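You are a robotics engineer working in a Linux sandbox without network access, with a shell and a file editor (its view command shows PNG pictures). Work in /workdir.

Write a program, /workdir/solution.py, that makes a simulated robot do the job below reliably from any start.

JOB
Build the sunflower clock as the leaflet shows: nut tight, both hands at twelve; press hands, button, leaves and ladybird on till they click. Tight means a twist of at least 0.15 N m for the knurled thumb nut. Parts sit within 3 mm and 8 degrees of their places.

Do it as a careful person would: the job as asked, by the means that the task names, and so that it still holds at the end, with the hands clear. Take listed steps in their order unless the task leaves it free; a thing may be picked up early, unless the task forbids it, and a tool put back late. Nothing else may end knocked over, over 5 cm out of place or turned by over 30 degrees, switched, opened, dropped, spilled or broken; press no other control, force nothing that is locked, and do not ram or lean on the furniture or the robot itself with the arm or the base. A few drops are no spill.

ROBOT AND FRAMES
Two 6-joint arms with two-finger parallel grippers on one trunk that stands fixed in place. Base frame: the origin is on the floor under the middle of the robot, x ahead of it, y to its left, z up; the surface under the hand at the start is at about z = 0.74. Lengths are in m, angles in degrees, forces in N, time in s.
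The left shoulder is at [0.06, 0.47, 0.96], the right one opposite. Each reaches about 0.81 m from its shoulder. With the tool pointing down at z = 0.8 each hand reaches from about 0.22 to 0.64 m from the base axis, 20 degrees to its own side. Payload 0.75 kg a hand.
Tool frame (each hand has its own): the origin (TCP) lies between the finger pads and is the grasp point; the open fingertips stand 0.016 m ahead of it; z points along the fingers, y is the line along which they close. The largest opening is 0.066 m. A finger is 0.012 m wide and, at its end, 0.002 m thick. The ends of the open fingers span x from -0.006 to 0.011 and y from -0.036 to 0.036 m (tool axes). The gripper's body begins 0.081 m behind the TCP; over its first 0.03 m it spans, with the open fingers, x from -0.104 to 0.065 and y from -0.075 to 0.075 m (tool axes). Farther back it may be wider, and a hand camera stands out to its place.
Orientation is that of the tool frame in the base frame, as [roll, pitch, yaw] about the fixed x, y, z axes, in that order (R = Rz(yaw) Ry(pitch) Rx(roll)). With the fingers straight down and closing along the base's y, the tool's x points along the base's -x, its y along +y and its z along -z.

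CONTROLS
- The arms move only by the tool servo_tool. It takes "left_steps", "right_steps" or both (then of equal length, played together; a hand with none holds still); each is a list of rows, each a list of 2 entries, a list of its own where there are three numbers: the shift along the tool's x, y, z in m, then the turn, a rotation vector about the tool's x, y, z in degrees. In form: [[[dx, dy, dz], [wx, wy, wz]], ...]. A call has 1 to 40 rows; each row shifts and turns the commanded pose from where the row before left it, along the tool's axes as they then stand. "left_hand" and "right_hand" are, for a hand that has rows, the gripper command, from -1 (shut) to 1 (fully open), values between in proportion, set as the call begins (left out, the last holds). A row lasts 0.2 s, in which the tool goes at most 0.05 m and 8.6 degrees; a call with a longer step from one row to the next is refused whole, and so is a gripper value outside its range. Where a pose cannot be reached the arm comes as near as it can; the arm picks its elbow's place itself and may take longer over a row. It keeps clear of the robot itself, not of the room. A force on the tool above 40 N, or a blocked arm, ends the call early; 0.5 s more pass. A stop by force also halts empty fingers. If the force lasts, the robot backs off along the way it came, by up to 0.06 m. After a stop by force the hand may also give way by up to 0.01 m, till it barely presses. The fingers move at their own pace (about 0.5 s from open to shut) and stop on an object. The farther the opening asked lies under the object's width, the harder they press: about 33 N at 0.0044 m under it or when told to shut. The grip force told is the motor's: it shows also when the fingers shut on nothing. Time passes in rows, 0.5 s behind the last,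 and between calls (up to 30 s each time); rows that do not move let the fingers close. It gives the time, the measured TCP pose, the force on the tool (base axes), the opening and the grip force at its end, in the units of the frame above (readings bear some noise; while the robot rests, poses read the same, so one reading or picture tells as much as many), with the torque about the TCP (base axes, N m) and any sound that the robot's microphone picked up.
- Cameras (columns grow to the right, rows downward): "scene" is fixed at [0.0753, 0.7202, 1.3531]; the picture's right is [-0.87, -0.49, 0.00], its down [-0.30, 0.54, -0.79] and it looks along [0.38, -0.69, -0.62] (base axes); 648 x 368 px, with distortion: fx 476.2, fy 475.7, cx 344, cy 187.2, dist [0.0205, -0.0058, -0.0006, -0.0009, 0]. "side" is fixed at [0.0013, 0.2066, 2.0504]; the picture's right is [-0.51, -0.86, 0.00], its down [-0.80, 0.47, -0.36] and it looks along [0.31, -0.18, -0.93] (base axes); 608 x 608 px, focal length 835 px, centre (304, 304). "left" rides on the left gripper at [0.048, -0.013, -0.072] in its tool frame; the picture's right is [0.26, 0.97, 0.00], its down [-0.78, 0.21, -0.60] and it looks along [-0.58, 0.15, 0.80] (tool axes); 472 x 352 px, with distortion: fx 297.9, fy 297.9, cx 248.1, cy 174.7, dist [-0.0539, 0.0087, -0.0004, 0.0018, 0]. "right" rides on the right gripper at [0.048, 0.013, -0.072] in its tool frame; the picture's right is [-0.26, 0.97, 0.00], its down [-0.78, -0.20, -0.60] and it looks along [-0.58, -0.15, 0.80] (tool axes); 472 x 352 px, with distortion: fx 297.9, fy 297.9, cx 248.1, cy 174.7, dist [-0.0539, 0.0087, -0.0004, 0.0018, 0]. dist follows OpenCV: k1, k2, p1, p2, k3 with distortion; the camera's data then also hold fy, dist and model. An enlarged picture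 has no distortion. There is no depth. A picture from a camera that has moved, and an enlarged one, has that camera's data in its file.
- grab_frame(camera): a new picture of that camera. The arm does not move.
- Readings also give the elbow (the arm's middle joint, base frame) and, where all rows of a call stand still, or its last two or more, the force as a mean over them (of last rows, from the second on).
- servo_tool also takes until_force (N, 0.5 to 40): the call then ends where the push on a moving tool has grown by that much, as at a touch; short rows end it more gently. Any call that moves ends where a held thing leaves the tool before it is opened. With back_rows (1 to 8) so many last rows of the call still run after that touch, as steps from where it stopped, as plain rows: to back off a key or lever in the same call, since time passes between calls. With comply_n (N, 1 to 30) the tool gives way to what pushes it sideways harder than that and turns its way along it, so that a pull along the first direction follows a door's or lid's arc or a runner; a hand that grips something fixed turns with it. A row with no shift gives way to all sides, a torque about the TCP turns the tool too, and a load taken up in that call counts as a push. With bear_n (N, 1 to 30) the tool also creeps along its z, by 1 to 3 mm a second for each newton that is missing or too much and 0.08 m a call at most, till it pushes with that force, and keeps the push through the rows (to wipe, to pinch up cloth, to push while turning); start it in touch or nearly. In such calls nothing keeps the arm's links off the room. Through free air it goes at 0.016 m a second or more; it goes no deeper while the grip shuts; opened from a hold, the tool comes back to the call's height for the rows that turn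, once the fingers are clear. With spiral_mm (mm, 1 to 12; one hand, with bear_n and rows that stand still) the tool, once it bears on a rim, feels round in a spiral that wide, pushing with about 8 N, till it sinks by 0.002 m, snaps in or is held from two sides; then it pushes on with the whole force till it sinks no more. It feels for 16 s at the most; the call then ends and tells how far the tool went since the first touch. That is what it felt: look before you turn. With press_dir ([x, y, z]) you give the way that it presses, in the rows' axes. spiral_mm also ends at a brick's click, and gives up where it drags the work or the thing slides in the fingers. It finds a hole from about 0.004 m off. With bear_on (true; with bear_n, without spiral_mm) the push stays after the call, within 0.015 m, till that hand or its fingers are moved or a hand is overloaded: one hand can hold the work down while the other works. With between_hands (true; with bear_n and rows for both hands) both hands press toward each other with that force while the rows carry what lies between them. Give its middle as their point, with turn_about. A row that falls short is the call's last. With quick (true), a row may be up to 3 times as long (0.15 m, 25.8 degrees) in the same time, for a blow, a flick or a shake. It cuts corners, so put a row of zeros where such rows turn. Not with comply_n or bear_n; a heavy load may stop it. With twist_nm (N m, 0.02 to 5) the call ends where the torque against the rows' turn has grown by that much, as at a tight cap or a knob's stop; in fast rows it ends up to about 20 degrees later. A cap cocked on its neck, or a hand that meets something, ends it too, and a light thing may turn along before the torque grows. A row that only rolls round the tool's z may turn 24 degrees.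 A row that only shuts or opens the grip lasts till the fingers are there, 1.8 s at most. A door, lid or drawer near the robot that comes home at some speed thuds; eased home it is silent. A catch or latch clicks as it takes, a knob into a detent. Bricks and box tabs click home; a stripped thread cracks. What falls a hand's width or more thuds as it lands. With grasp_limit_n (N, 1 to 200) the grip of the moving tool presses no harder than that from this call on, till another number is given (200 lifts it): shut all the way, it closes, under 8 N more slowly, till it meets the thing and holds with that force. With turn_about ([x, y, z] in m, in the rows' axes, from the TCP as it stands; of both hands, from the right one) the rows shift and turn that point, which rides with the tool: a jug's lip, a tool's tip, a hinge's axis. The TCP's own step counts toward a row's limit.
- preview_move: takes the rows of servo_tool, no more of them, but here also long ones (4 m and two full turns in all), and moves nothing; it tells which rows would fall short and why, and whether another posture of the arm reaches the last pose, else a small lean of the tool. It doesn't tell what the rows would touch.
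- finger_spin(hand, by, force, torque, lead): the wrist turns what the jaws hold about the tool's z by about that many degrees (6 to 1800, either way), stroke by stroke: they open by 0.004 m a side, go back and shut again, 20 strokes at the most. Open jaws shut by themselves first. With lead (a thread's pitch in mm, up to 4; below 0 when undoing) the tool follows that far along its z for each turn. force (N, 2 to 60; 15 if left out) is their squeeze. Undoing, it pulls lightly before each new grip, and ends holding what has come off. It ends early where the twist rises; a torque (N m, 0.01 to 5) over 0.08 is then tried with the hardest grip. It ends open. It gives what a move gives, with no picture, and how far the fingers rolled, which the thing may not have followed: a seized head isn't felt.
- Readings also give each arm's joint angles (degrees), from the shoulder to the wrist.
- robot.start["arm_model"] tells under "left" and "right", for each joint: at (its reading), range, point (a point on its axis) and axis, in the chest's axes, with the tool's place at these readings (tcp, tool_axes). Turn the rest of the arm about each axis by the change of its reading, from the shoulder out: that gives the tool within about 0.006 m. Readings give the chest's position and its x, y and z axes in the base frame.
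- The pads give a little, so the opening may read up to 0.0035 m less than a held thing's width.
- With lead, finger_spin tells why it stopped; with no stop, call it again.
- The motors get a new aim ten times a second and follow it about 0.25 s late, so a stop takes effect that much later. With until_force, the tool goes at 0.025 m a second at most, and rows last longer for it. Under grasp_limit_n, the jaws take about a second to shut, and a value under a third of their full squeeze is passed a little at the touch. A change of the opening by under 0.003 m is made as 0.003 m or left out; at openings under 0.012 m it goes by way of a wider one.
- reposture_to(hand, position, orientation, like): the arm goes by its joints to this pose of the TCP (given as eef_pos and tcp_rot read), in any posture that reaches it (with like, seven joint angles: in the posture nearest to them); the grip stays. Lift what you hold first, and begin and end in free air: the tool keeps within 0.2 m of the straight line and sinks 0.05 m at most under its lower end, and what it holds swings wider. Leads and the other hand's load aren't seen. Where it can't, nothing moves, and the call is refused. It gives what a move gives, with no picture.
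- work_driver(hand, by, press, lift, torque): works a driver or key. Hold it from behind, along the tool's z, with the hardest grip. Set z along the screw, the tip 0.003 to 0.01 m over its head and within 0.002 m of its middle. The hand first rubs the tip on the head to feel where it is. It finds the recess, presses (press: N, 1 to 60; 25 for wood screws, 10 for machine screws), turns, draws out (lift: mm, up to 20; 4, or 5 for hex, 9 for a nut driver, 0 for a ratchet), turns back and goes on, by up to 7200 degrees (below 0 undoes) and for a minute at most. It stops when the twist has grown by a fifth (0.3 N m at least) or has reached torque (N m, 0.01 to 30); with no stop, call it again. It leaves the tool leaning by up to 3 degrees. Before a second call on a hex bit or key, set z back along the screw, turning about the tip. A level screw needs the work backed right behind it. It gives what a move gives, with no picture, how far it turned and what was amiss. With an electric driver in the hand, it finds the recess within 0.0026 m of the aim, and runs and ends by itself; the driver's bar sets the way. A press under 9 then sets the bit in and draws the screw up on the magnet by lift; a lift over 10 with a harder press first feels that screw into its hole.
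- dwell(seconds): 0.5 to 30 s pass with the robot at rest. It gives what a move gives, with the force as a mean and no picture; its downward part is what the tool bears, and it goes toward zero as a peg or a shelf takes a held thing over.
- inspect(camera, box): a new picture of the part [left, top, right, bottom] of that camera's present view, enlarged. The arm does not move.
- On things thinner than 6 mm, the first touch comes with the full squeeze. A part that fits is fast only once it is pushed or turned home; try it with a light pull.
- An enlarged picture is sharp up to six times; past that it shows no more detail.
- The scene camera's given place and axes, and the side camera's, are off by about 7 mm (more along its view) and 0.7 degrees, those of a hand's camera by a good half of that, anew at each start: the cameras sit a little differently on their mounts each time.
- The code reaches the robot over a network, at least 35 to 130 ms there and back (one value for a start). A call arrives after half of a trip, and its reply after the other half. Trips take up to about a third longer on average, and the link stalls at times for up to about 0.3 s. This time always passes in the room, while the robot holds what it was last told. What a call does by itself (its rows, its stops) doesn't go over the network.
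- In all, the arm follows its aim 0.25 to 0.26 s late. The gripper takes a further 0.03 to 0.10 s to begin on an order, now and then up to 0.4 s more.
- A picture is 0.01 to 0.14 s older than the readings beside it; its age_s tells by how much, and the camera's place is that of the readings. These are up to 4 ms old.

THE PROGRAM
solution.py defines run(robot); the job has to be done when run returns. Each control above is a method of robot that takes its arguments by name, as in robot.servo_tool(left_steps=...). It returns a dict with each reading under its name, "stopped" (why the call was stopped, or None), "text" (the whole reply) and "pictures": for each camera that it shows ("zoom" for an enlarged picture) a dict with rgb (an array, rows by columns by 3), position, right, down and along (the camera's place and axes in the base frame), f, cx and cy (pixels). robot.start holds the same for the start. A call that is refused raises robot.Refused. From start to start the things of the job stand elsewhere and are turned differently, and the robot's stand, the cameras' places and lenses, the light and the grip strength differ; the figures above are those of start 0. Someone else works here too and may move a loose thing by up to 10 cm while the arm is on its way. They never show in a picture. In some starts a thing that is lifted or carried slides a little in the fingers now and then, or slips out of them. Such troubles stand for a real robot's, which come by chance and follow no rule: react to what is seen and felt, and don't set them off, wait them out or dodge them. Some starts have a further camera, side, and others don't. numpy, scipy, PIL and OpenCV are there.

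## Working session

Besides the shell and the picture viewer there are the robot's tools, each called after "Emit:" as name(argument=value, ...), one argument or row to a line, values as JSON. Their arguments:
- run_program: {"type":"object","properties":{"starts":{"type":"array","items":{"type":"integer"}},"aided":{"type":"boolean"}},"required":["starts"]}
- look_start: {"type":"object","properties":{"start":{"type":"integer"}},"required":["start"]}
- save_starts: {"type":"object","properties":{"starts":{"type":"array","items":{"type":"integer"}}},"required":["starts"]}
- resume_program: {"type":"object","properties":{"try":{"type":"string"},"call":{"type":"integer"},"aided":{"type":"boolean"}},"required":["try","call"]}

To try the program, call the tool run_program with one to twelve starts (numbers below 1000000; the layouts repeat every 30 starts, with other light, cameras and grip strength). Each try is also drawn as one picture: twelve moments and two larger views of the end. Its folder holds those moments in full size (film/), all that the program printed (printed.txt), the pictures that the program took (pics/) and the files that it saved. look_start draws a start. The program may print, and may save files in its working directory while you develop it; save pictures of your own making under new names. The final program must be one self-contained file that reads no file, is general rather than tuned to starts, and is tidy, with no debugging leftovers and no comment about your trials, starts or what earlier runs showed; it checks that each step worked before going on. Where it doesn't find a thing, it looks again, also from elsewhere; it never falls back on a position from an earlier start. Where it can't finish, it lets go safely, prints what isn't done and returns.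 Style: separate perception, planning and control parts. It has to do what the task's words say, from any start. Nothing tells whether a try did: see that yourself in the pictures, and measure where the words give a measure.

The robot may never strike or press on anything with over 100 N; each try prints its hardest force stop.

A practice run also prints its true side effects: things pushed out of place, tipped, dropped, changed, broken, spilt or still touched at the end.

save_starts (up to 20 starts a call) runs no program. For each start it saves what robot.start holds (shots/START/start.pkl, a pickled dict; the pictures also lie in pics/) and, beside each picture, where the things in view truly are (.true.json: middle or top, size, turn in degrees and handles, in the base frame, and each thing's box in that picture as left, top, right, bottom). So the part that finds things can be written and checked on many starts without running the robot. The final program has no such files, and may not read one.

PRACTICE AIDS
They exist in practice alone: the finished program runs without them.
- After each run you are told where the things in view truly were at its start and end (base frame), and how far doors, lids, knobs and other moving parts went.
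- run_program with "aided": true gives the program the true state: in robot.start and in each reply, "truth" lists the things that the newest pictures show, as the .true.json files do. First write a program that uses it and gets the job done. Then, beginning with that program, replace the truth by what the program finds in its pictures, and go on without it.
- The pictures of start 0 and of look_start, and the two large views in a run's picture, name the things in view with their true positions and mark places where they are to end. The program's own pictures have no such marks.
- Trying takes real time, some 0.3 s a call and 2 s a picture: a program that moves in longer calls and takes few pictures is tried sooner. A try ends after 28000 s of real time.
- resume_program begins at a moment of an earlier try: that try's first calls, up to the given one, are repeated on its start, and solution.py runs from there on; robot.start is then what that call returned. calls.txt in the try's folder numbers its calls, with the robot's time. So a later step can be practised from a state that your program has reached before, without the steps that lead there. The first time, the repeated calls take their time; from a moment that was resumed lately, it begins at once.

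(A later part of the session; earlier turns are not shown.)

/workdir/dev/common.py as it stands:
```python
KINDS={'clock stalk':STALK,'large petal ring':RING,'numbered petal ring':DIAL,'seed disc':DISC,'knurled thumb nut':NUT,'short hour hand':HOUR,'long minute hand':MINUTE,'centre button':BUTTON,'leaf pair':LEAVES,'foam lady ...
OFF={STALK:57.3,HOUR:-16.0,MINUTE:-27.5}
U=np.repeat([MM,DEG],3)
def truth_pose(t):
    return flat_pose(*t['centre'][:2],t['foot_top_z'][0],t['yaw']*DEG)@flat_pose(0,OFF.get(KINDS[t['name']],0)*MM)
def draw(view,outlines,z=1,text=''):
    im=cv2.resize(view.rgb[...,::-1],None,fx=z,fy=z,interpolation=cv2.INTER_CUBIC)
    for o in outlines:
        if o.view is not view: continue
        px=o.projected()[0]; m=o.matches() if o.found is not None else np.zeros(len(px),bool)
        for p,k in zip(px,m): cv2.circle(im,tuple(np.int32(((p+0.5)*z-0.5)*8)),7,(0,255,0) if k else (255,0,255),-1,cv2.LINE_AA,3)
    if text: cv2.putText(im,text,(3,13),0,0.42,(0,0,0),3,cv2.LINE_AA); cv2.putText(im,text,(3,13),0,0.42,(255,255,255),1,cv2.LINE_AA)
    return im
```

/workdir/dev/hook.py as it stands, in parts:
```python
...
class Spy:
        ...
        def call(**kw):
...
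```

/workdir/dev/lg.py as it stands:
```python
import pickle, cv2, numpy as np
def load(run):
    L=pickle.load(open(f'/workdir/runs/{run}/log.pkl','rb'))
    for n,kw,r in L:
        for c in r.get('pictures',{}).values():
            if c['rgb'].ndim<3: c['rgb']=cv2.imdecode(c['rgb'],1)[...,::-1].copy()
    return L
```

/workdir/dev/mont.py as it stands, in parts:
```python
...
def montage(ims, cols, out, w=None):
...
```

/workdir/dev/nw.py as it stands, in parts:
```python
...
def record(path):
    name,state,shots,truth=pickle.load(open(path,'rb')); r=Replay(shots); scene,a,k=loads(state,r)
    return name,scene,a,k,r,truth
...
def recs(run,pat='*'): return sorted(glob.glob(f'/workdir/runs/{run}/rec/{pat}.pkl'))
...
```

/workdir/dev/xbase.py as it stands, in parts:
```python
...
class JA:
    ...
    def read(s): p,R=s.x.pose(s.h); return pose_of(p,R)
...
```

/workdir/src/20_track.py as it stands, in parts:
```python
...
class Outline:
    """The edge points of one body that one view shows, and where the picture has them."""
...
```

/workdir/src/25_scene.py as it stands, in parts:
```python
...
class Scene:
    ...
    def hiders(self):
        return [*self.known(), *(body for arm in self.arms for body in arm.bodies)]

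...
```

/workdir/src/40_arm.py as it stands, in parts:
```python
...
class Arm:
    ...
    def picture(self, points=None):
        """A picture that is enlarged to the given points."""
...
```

View /workdir/tmp/a.png

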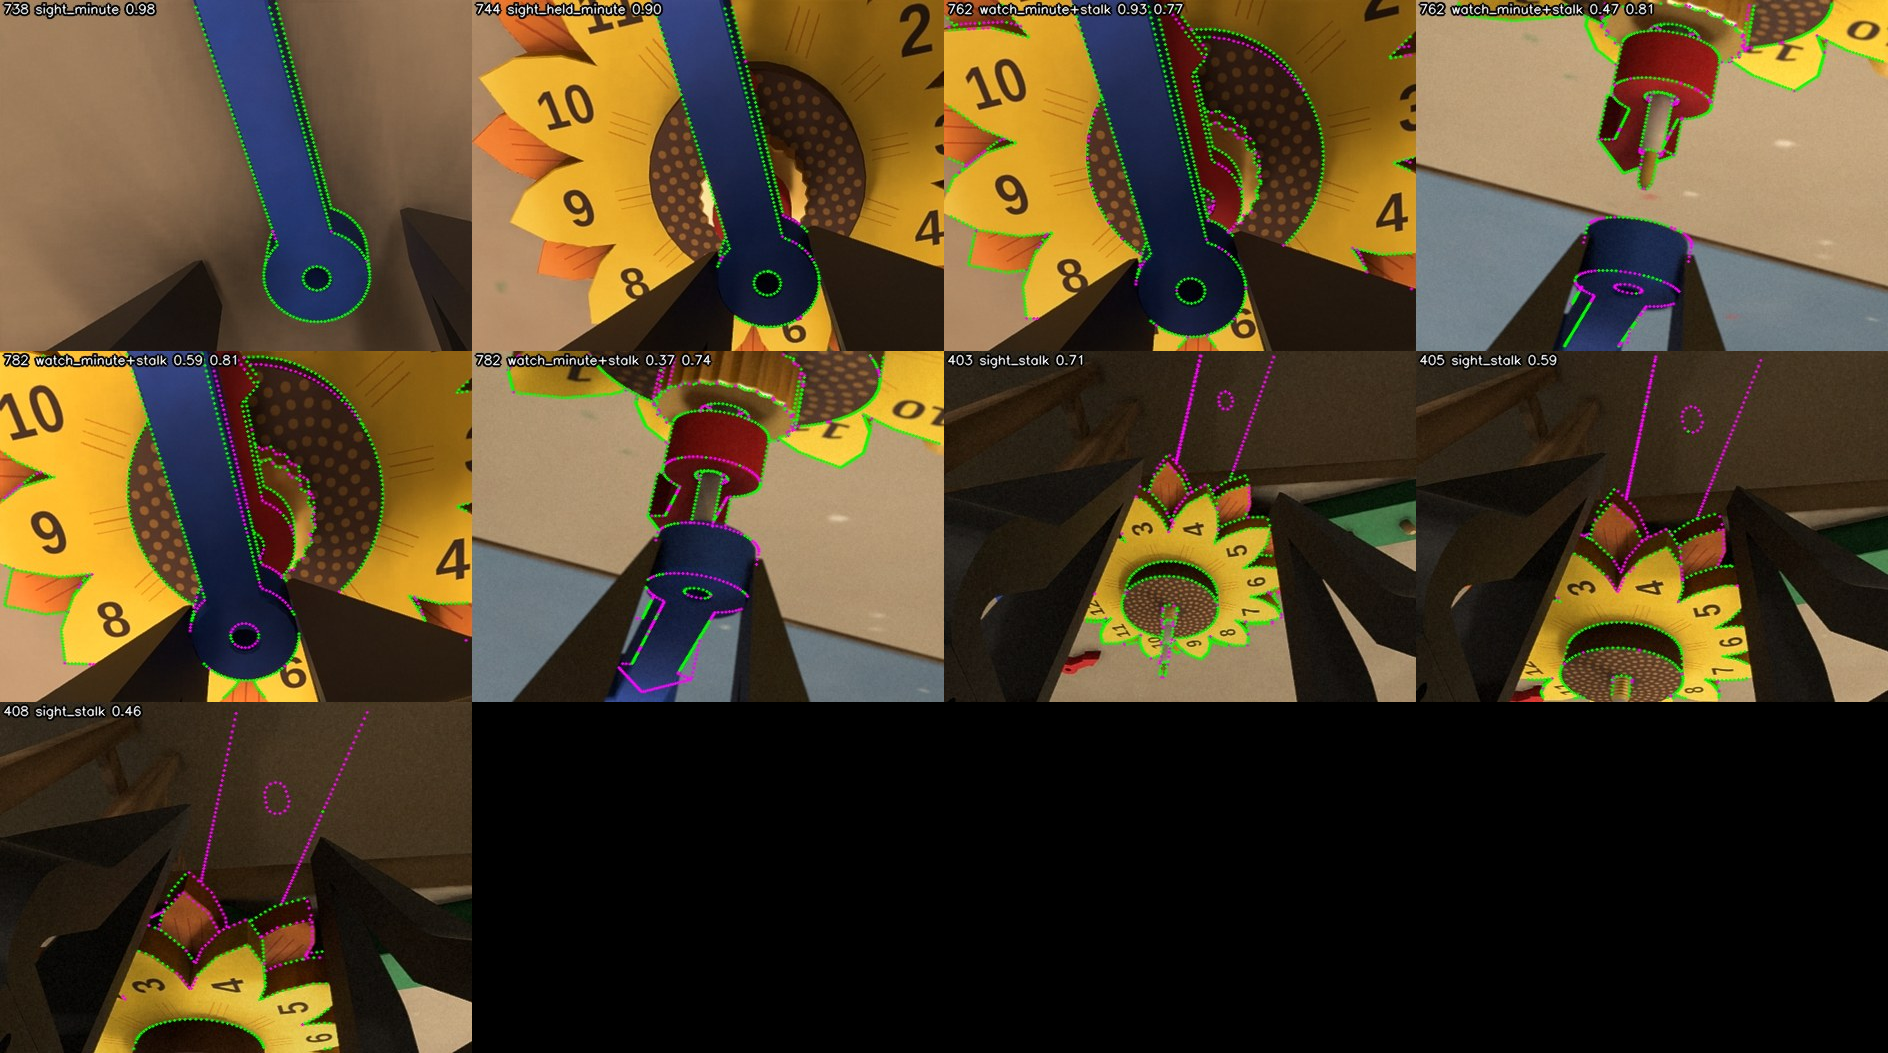

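```bash
cd /workdir; cat > tmp/v1.py <<'E'
# usage: v1.py run call... -> state before the record, parts and fingers drawn on the raw pictures (gamma lifted)
exec(open('/workdir/dev/nw.py').read())
ims=[]
for a in sys.argv[1:]:
    if '_' in a: run=a; continue
    f=[f for f in recs(run) if int(os.path.basename(f)[:4])<=int(a)][-1]
    name,scene,args,k,r,truth=record(f); arms=args[0] if isinstance(args[0],(list,tuple)) else [args[0]]
    for arm in arms:
        v=arm.picture(); v.rgb=np.uint8(255*(v.rgb/255)**0.6)
        bodies=[b for b in scene.hiders() if b not in [x.bodies[0] for x in scene.arms]]
        os_=[Outline(v,b,scene.hiders()) for b in bodies]
        ims.append(draw(v,[o for o in os_ if len(o.points)],1.3,os.path.basename(f)))
montage(ims,3,'tmp/a.png',None)
E
python3 tmp/v1.py 024_start0 740 742 743 749 761
```

```text
(no output)
```

View /workdir/tmp/a.png

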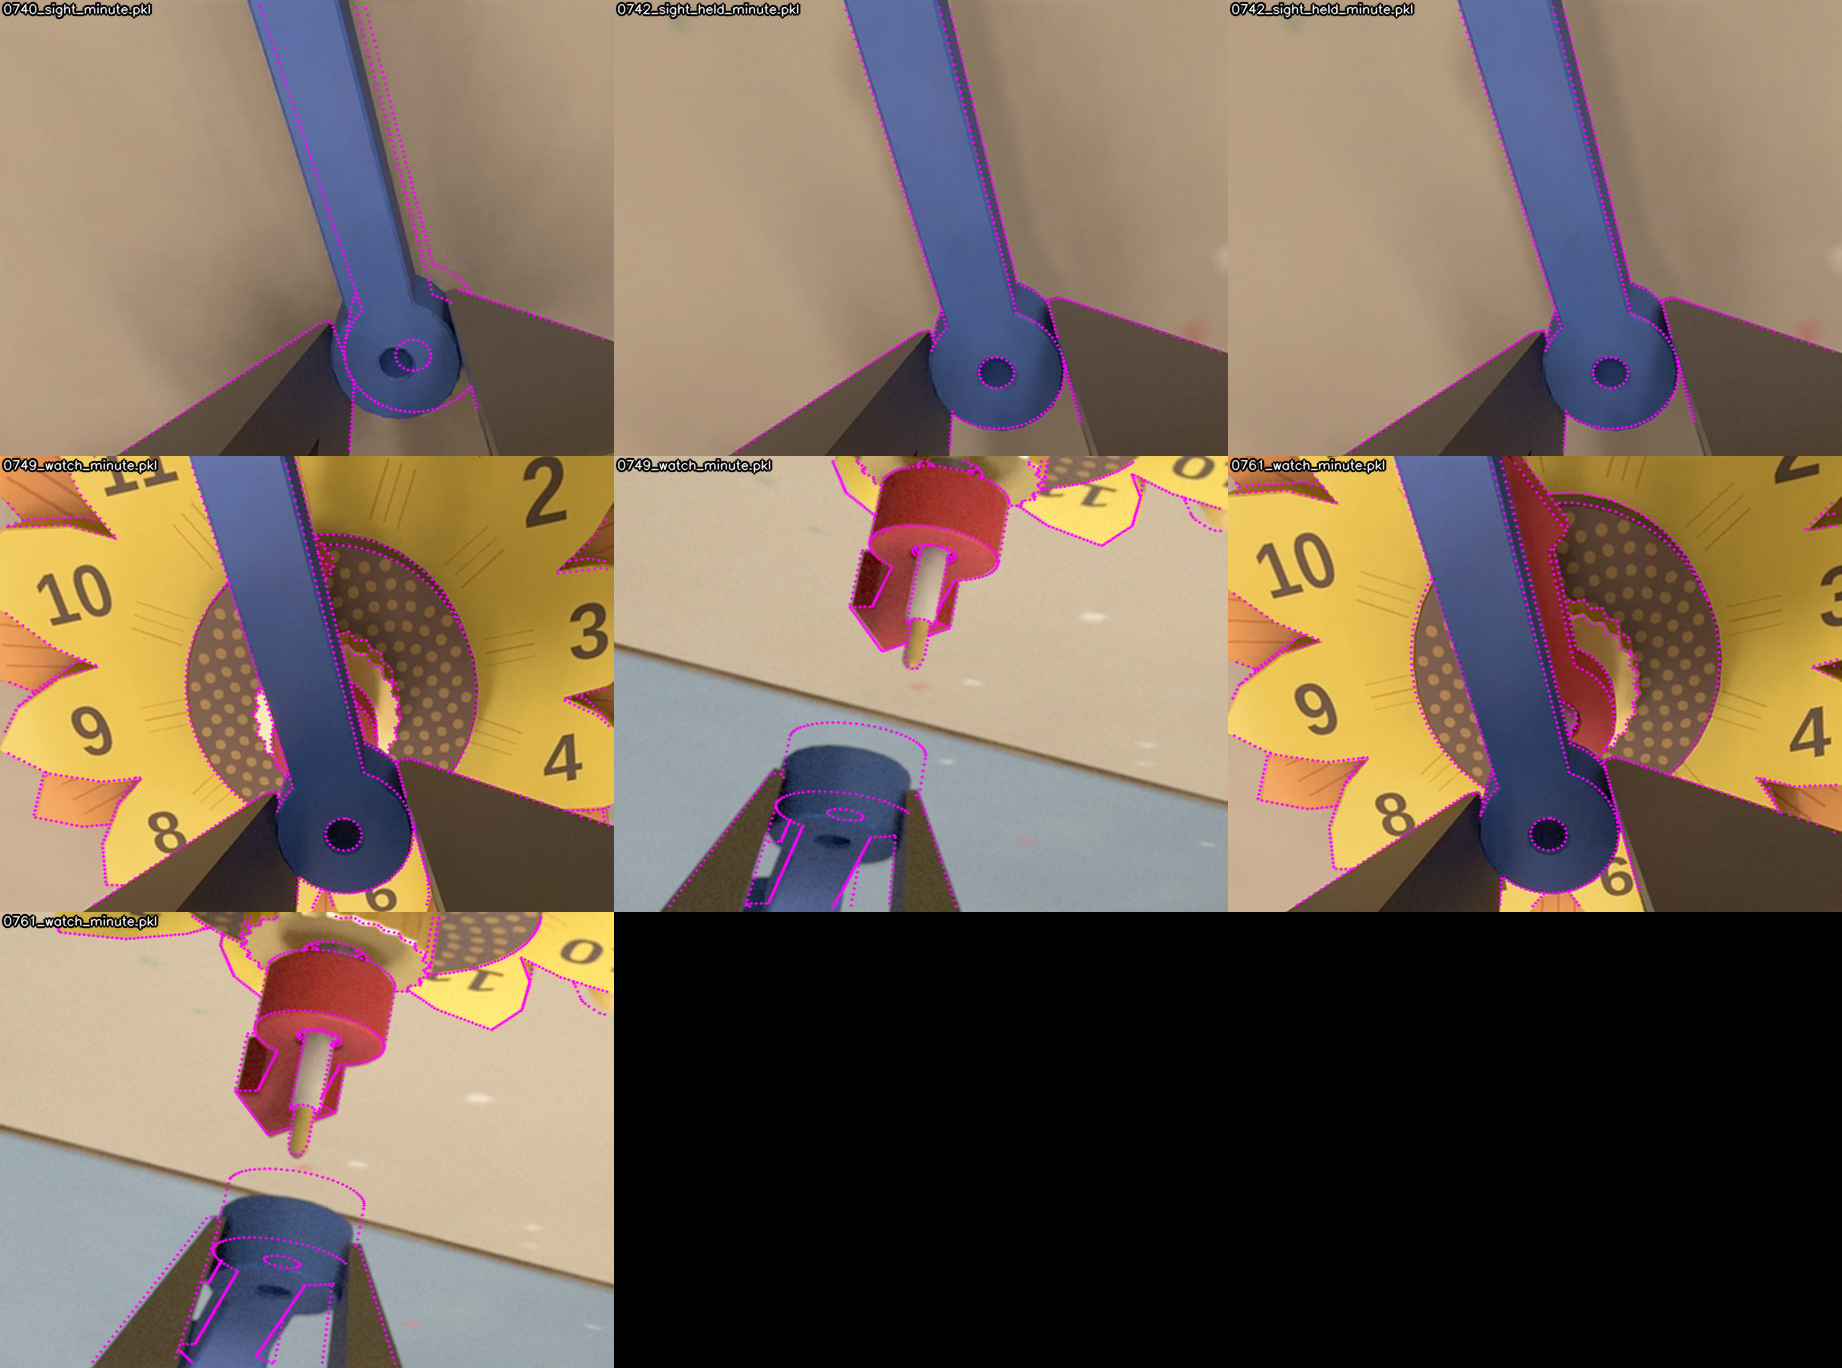

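```bash
cd /workdir; wc -l src/*; cat src/00_head* src/10_kit*
```

```text
   249 src/00_head.py
   174 src/10_kit.py
   318 src/20_track.py
   126 src/22_colour.py
   266 src/25_scene.py
    75 src/30_kin.py
   292 src/35_plan.py
   216 src/40_arm.py
   457 src/50_job.py
  2173 total
"""Builds the sunflower clock with two arms.

The file has five parts: geometry, the kit's shapes, perception, planning and
control. Lengths are in metres and angles in radians unless a name says mm or
the value is passed through np.radians.
"""
import functools
import itertools
from dataclasses import dataclass, replace

import cv2
import numpy as np
from scipy.optimize import least_squares
from scipy.spatial import ConvexHull
from scipy.spatial.transform import Rotation

MM = 1e-3
DEG = np.pi / 180
TABLE_Z = 0.74
UP = np.array([0.0, 0.0, 1.0])
HANGING = np.diag([1.0, -1.0, -1.0, 1.0])


# =============================================================================
# Geometry
# =============================================================================

def pose_of(position=(0, 0, 0), rotation=np.eye(3)):
    pose = np.eye(4)
    pose[:3, :3], pose[:3, 3] = rotation, position
    return pose


def turn(vector):
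    return cv2.Rodrigues(np.asarray(vector, float))[0]


def turn_vector(rotation):
    return Rotation.from_matrix(rotation[:3, :3]).as_rotvec()


def nearest_rotation(matrix):
    left, _, right = np.linalg.svd(matrix)
    return left @ right


def flat_pose(x, y, z=0.0, yaw=0.0):
    return pose_of((x, y, z), turn(UP * yaw))


def inverse(pose):
    return pose_of(-pose[:3, :3].T @ pose[:3, 3], pose[:3, :3].T)


def apply(pose, points):
    return np.asarray(points) @ pose[:3, :3].T + pose[:3, 3]


def nudge(pose, step):
    """The pose shifted and turned along its own axes."""
    return pose @ pose_of(step[:3], turn(step[3:]))


def step_between(first, second):
    """The inverse of nudge."""
    relative = inverse(first) @ second
    return np.r_[relative[:3, 3], turn_vector(relative)]


def shifted(pose, shift):
    return pose_of(pose[:3, 3] + shift, pose[:3, :3])


def yaw_of(pose):
    return np.arctan2(pose[1, 0] - pose[0, 1], pose[0, 0] + pose[1, 1])


def tilt_of(pose):
    return np.arccos(np.clip(pose[2, 2], -1, 1))


def wrap(angle, period=2 * np.pi):
    return (angle + period / 2) % period - period / 2


def heading(angle):
    return np.array([np.cos(angle), np.sin(angle), 0.0])


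def bearing_of(vector):
    return np.arctan2(vector[1], vector[0])


def norm(vectors):
    return np.linalg.norm(vectors, axis=-1)


def unit(vectors):
    return vectors / np.maximum(norm(vectors), 1e-12)[..., None]


def circle(radius, sides=48, phase=0.0):
    angles = phase + np.arange(sides) * 2 * np.pi / sides
    return radius * np.c_[np.cos(angles), np.sin(angles)]


class Prism:
    """A flat shape of even thickness: an outline and holes, all counter-clockwise, in mm."""
    CELL = 0.1 * MM

    def __init__(self, outline, holes, bottom, top):
        self.loops = [np.asarray(outline, float) * MM] + [np.asarray(h, float)[::-1] * MM for h in holes]
        self.bottom, self.top = bottom * MM, top * MM
        self.corner = self.loops[0].min(0) - MM
        self.raster = None

    def hull_points(self):
        return np.vstack([np.c_[self.loops[0], np.full(len(self.loops[0]), z)] for z in (self.bottom, self.top)])

    def edges(self, eye, spacing):
        """Points and tangents on the edges that show from the eye."""
        points, tangents = [], []
        for loop in self.loops:
            sides = np.roll(loop, -1, 0) - loop
            ends = np.cumsum(norm(sides))
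            count = max(int(ends[-1] / spacing), 8)
            along = (np.arange(count) + 0.5) * ends[-1] / count
            side = np.searchsorted(ends, along)
            ways = unit(sides)
            flat = loop[side] + sides[side] - ways[side] * (ends[side] - along)[:, None]
            facing = ways[:, 1] * (eye[0] - loop[:, 0]) - ways[:, 0] * (eye[1] - loop[:, 1]) > 0
            for z, open_face in ((self.top, eye[2] > self.top), (self.bottom, eye[2] < self.bottom)):
                shown = facing[side] | open_face
                points.append(np.c_[flat, np.full(count, z)][shown])
                tangents.append(np.c_[ways[side], np.zeros(count)][shown])
            before = np.roll(ways, 1, 0)
            convex = before[:, 0] * ways[:, 1] - before[:, 1] * ways[:, 0] > 0
            for corner in loop[convex & (facing != np.roll(facing, 1))]:
                slant = norm(eye[:2] - corner) / norm(eye - np.r_[corner, self.top])
                rungs = int((self.top - self.bottom) * slant / spacing)
                heights = self.bottom + (np.arange(rungs) + 0.5) / max(rungs, 1) * (self.top - self.bottom)
                points.append(np.c_[np.tile(corner, (rungs, 1)), heights])
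                tangents.append(np.tile(UP, (rungs, 1)))
        return np.vstack(points), np.vstack(tangents)

    def contains(self, points):
        if self.raster is None:
            size = np.ceil((self.loops[0].max(0) + MM - self.corner) / self.CELL).astype(int)
            raster = np.zeros(size[::-1], np.uint8)
            cv2.fillPoly(raster, [np.int32((loop - self.corner) / self.CELL) for loop in self.loops], 1)
            self.raster = cv2.erode(raster, np.ones((3, 3), np.uint8)).astype(bool)
        cells = np.clip(((points[..., :2] - self.corner) / self.CELL).astype(int), 0,
                        np.array(self.raster.shape[::-1]) - 1)
        return self.raster[cells[..., 1], cells[..., 0]]

    def hides(self, points, eye):
        return hides_within(self, points, eye, 14)


class Lathe:
    """An upright turned shape: (radius, height) pairs from the bottom up, in mm."""

    def __init__(self, profile, centre=(0, 0), creases=()):
        self.profile = np.asarray(profile, float) * MM
        self.centre = np.r_[centre, 0.0] * MM
        self.creases = creases
        self.bottom, self.top = self.profile[0, 1], self.profile[-1, 1]

    def hull_points(self):
        return np.vstack([np.c_[circle(r, 16), np.full(16, z)] for r, z in self.profile]) + self.centre

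    def edges(self, eye, spacing):
        """Points and tangents on the outline, and on the marked creases, as seen from the eye."""
        eye = eye - self.centre
        bearing, away = np.arctan2(eye[1], eye[0]), np.hypot(*eye[:2])
        rise = np.diff(self.profile, axis=0)
        normals = np.vstack([[0, -1], unit(np.c_[rise[:, 1], -rise[:, 0]]), [0, 1]])
        points, tangents = [], []
        for index, (radius, z) in enumerate(self.profile):
            count = max(int(2 * np.pi * radius / spacing), 6)
            angles = bearing + (np.arange(count) + 0.5) * 2 * np.pi / count
            below, above = (n[0] * (away * np.cos(angles - bearing) - radius) + n[1] * (eye[2] - z) > 0
                            for n in normals[index:index + 2])
            angles = angles[(below | above) if index in self.creases else (below != above)]
            points.append(np.c_[radius * np.cos(angles), radius * np.sin(angles), np.full(len(angles), z)])
            tangents.append(np.c_[-np.sin(angles), np.cos(angles), np.zeros(len(angles))])
        for (radius, z), (wider, higher), (out, up) in zip(self.profile, rise, normals[1:]):
            limb = (radius - up / max(out, 1e-9) * (eye[2] - z)) / max(away, 1e-9)
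            if abs(limb) >= 1:
                continue
            for angle in (bearing - np.arccos(limb), bearing + np.arccos(limb)):
                start, way = radius * heading(angle) + z * UP, wider * heading(angle) + higher * UP
                count = int(norm(np.cross(way, unit(eye - start))) / spacing + 0.5)
                points.append(start + np.outer((np.arange(count) + 0.5) / max(count, 1), way))
                tangents.append(np.tile(unit(way), (count, 1)))
        return np.vstack(points) + self.centre, np.vstack(tangents)

    def contains(self, points):
        radius = np.interp(points[..., 2], self.profile[:, 1], self.profile[:, 0])
        return norm(points[..., :2] - self.centre[:2]) < radius - 0.08 * MM

    def hides(self, points, eye):
        return hides_within(self, points, eye, 24)


def hides_within(solid, points, eye, probes):
    """Whether the lines from the points to the eye pass through an upright solid."""
    rays = eye - points
    climb = np.where(np.abs(rays[:, 2]) < 1e-9, 1e-9, rays[:, 2])
    enter, leave = np.sort(np.clip(np.c_[solid.bottom - points[:, 2], solid.top - points[:, 2]]
                                   / climb[:, None], 0, 1), axis=1).T
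    shares = enter[:, None] + np.outer(leave - enter, np.linspace(0.02, 0.98, probes))
    return solid.contains(points[:, None] + shares[..., None] * rays[:, None]).any(1) & (leave - enter > 1e-5)


class Block:
    """A convex shape given by its corners in mm. Among the cut corners, where it goes on, it has no edges."""

    def __init__(self, corners, cut=()):
        self.corners = np.array([*corners, *cut], float) * MM
        hull = ConvexHull(self.corners)
        self.planes = hull.equations
        ridges = [(face, other, *np.delete(hull.simplices[face], k))
                  for face, others in enumerate(hull.neighbors) for k, other in enumerate(others) if face < other]
        self.ridges = [ridge for ridge in ridges if min(ridge[2:]) < len(corners)]

    def hull_points(self):
        return self.corners

    def edges(self, eye, spacing):
        """Points and tangents on the outline as seen from the eye."""
        facing = self.planes @ np.r_[eye, 1] > 0
        points, tangents = [np.zeros((0, 3))], [np.zeros((0, 3))]
        for face, other, first, second in self.ridges:
            if facing[face] != facing[other]:
                start, way = self.corners[first], self.corners[second] - self.corners[first]
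                count = int(norm(np.cross(way, unit(eye - start))) / spacing + 0.5)
                points.append(start + np.outer((np.arange(count) + 0.5) / max(count, 1), way))
                tangents.append(np.tile(unit(way), (count, 1)))
        return np.vstack(points), np.vstack(tangents)

    def distance(self, points):
        return (points @ self.planes[:, :3].T + self.planes[:, 3]).max(1)

    def hides(self, points, eye):
        outside = points @ self.planes[:, :3].T + self.planes[:, 3] + 0.03 * MM
        rate = (eye - points) @ self.planes[:, :3].T
        crossing = -outside / np.where(np.abs(rate) < 1e-12, 1e-12, rate)
        return (np.where(rate < 0, crossing, 0).max(1).clip(0) < np.where(rate >= 0, crossing, 1).min(1).clip(None, 1))


# =============================================================================
# The kit and the gripper (sizes in mm)
# =============================================================================

def turned(points, degrees):
    return np.asarray(points, float) @ turn(UP * degrees * DEG)[:2, :2].T


def arc(radius, start, end, count):
    angles = np.linspace(start, end, count)
    return radius * np.c_[np.cos(angles), np.sin(angles)]


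def mirrored(half):
    """A petal or leaf along x from its upper edge, which starts at the tip."""
    return [(u, -v) for u, v in half[:0:-1]] + half


def house(half_width, eaves, ridge, top, bottom):
    return [(-half_width, bottom), (half_width, bottom), (half_width, eaves),
            (ridge, top), (-ridge, top), (-half_width, eaves)]


def petal_ring(petal, phase):
    outline = np.vstack([turned(petal, phase + 30 * k) for k in range(12)])
    return [Prism(outline, [house(14.8, 5.3, 5.35, 15.8, -12.8)], 0, 10.55)]


def washer(radius, hole, thickness):
    return [Prism(circle(radius), [circle(hole, 24)], 0, thickness)]


def knurled_washer():
    teeth = circle(1, 48) * np.tile([13.4, 12.4], 24)[:, None]
    return [Prism(teeth, [circle(4.53, 24)], 0, 9.6)]


def clock_hand(length, hole):
    neck = np.arcsin(4.5 / 8.92)
    arrow = [(4.5, length - 16.9), (7.5, length - 15), (0, length), (-7.5, length - 15), (-4.5, length - 16.9)]
    return [Prism([*arrow, *arc(8.92, np.pi / 2 + neck, 2.5 * np.pi - neck, 32)], [circle(hole, 24)], 0, 8.95)]


def leaf_pair():
    leaf = mirrored([(69.1, 0), (61.5, 5.8), (54, 10.1), (45, 13.9), (34, 15.9), (23, 14.1), (15.5, 10.5), (8.5, 4.6)])
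    return washer(10.45, 3.66, 11.6) + [Prism(turned(leaf, angle), [], 0, 11.6) for angle in (10, 190)]


def stalk_shape():
    neck = np.arcsin(15 / 46.8)
    plate = [(-15, -160), (15, -160), *arc(46.8, neck - np.pi / 2, 1.5 * np.pi - neck, 64)]
    shaft = [[(3.85, 41.3), (3.85, 64)], [(2.67, 64), (2.67, 77.8)], [(1.93, 77.8), (1.93, 88.2)],
             [(1.3, 88.2), (1.3, 92.9), (0.8, 94.4)]]
    return ([Prism(plate, [], 0, 21.5), Prism(house(14, 5, 5.8, 14.07, -12), [], 21.5, 41.3)]
            + [Lathe(profile) for profile in shaft]
            + [Lathe([(2.93, 21.5), (2.93, 28.8), (1.44, 30.8)], (0, y)) for y in (-112, -144)])


@dataclass(frozen=True)
class Pinch:
    """Where the fingertips take a part: their middle, the bearing of the tool's x axis, and the part's width there."""
    x: float
    y: float
    z: float
    bearing: float
    width: float
    cost: float = 0.0


@dataclass(eq=False)
class Kind:
    """A part of the kit. Its frame has its origin at the foot of its hole and, once built in, the stalk's axes."""
    name: str
    colours: tuple
    solids: list
    period: int             # the turn in degrees after which it looks the same; 0 if it is round
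    pinches: list
    seat: tuple = ()        # where its origin ends on the stalk
    gates: tuple = ()       # on its way down: the height of each tip or shoulder that it has to pass
    clicks: bool = False
    lookalikes: tuple = ()  # other poses in which its outline is nearly the same
    thread: float = 0.0     # how far above its seat it stays until it is screwed down

    def skin(self):
        """Points spread over its upper side."""
        hull = np.vstack([solid.hull_points() for solid in self.solids])
        spacing = max(2 * MM, np.ptp(hull[:, :2], axis=0).max() / 40)
        axes = [np.arange(low + spacing / 2, high, spacing) for low, high in zip(hull.min(0)[:2], hull.max(0)[:2])]
        heights = np.arange(0.5 * MM, 0.05, 0.5 * MM)
        grid = np.stack(np.meshgrid(*axes, heights), -1).reshape(-1, len(heights), 3)
        filled = np.any([s.contains(grid) & (heights > s.bottom) & (heights < s.top) for s in self.solids], axis=0)
        return np.c_[grid[:, 0, :2], (filled * heights).max(1) + 0.7 * MM][filled.any(1)]

    def rim(self):
        """Its skin, and points all along its upper edges."""
        edges = [solid.edges(np.array([0.3, 0, 1.0]), 3 * MM)[0] for solid in self.solids]
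        return np.vstack([self.skin[::2], *edges])

    @property
    def rest(self):
        return self.seat[2] + self.thread

    def seat_pose(self):
        return pose_of(np.array(self.seat) * MM)


def rim_pinches(width):
    return [Pinch(0, 0, 1.5, bearing, width) for bearing in range(0, 360, 15)]


def hub_pinches(axis, width):
    return [Pinch(0, 0, 1.5, bearing + skew, width, abs(skew) / 8) for bearing in (axis, axis + 180) for skew in (0, -20, 20)]


def petal_pinches(phase, radius, width):
    """Across each pair of neighbouring petals, where their outer edges run parallel."""
    return [Pinch(*turned((radius, 0), bearing), 1.5, bearing, width) for bearing in range(phase, 360, 30)]


PETAL_TURNS = tuple(flat_pose(0, 0, 0, angle * DEG) for angle in range(30, 360, 30))

STALK = Kind('stalk', ('green',), stalk_shape(), 360,
             [Pinch(0, y, 5, bearing, 30, -y / 40) for y in (-72, -90, -128) for bearing in (90, 270)]
             + [Pinch(0, -3, 25, bearing, 28, 3) for bearing in (90, 270)]
             + [Pinch(0, 1, 25, bearing, 26, 3) for bearing in (0, 180)])
RING = Kind('large petal ring', ('orange',),
            petal_ring(mirrored([(81.9, 0), (72.8, 7.4), (60.7, 11.7), (49.3, 12.4), (38.4, 9.6)]), 15),
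            360, petal_pinches(0, 66, 53), (0, 0, 22), (94.4, 44), lookalikes=PETAL_TURNS)
DIAL = Kind('numbered petal ring', ('yellow',),
            petal_ring(mirrored([(73.9, 0), (65.75, 7.5), (54.8, 11.65), (46, 12.3)])[:-1], 0),
            360, petal_pinches(15, 60.5, 50), (0, 0, 33), (94.4, 44), lookalikes=PETAL_TURNS)
DISC = Kind('seed disc', ('brown',), washer(27.9, 4.68, 11.6), 0, rim_pinches(56), (0, 0, 44), (94.4, 77.8, 64))
NUT = Kind('thumb nut', ('ochre', 'white', 'yellow'), knurled_washer(), 0, rim_pinches(26), (0, 0, 56),
           (94.4, 77.8, 64), thread=5)
HOUR = Kind('hour hand', ('red',), clock_hand(40.9, 3.02), 360, hub_pinches(90, 18), (0, 0, 69), (94.4, 88.2, 77.8),
            clicks=True, lookalikes=(flat_pose(0, 32 * MM, 0, np.pi),))
MINUTE = Kind('minute hand', ('blue',), clock_hand(63.9, 2.31), 360, hub_pinches(90, 18), (0, 0, 79), (94.4, 88.2),
              clicks=True, lookalikes=(flat_pose(0, 55 * MM, 0, np.pi),))
BUTTON = Kind('button', ('ochre', 'yellow'), [Lathe([(7.47, 0), (7.47, 8.3), (5.7, 11.5), (2.8, 13.5), (0.2, 14)])],
              0, rim_pinches(15), (0, 0, 89), (94.4,), clicks=True)
LEAVES = Kind('leaves', ('green',), leaf_pair(), 180, hub_pinches(10, 21), (0, -112, 22), (30.8,), clicks=True)
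LADYBIRD = Kind('ladybird', ('red',), [Lathe([(11.6, 0), (11.6, 9.3), (10.15, 13.4), (6.7, 16.5), (0.2, 17.6)])],
                0, rim_pinches(23), (0, -144, 22), (30.8,), clicks=True)
STEPS = (RING, DIAL, DISC, NUT, HOUR, MINUTE, BUTTON, LEAVES, LADYBIRD)
KIT = (STALK, *STEPS)
CLOCK = replace(STALK, colours=('green', 'orange', 'yellow', 'brown', 'ochre', 'red', 'blue'),
                solids=STALK.solids + RING.solids)
STEM_END = Pinch(0, -152, 6, 270, 30)

FULL_OPENING = 66 * MM
FINGERTIPS = np.array([4.0, 0.0, 15.0]) * MM


def box_corners(xs, ys, zs):
    return list(itertools.product(xs, ys, zs))


def finger_shape(side):
    """The blade of the finger on that side of the tool's y, with the inner face of its tip at y = 0."""
    return Block(box_corners((-0.8, 9.1), (-0.1 * side, 1.55 * side), (14,)),
                 box_corners((-14.2, 16.8), (3.5 * side, 17.9 * side), (-24,)))


def finger_root(side):
    return Block([], box_corners((-14.2, 16.8), (3.5 * side, 17.9 * side), (-24,))
                 + box_corners((-28, 27), (5 * side, 24 * side), (-62,)))


PALM = Block([], box_corners((-104, 30), (-75, 75), (-81, -130)))
CAMERA_HOUSING = Block([], box_corners((34, 66), (-28, 28), (-68, -110)))
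```

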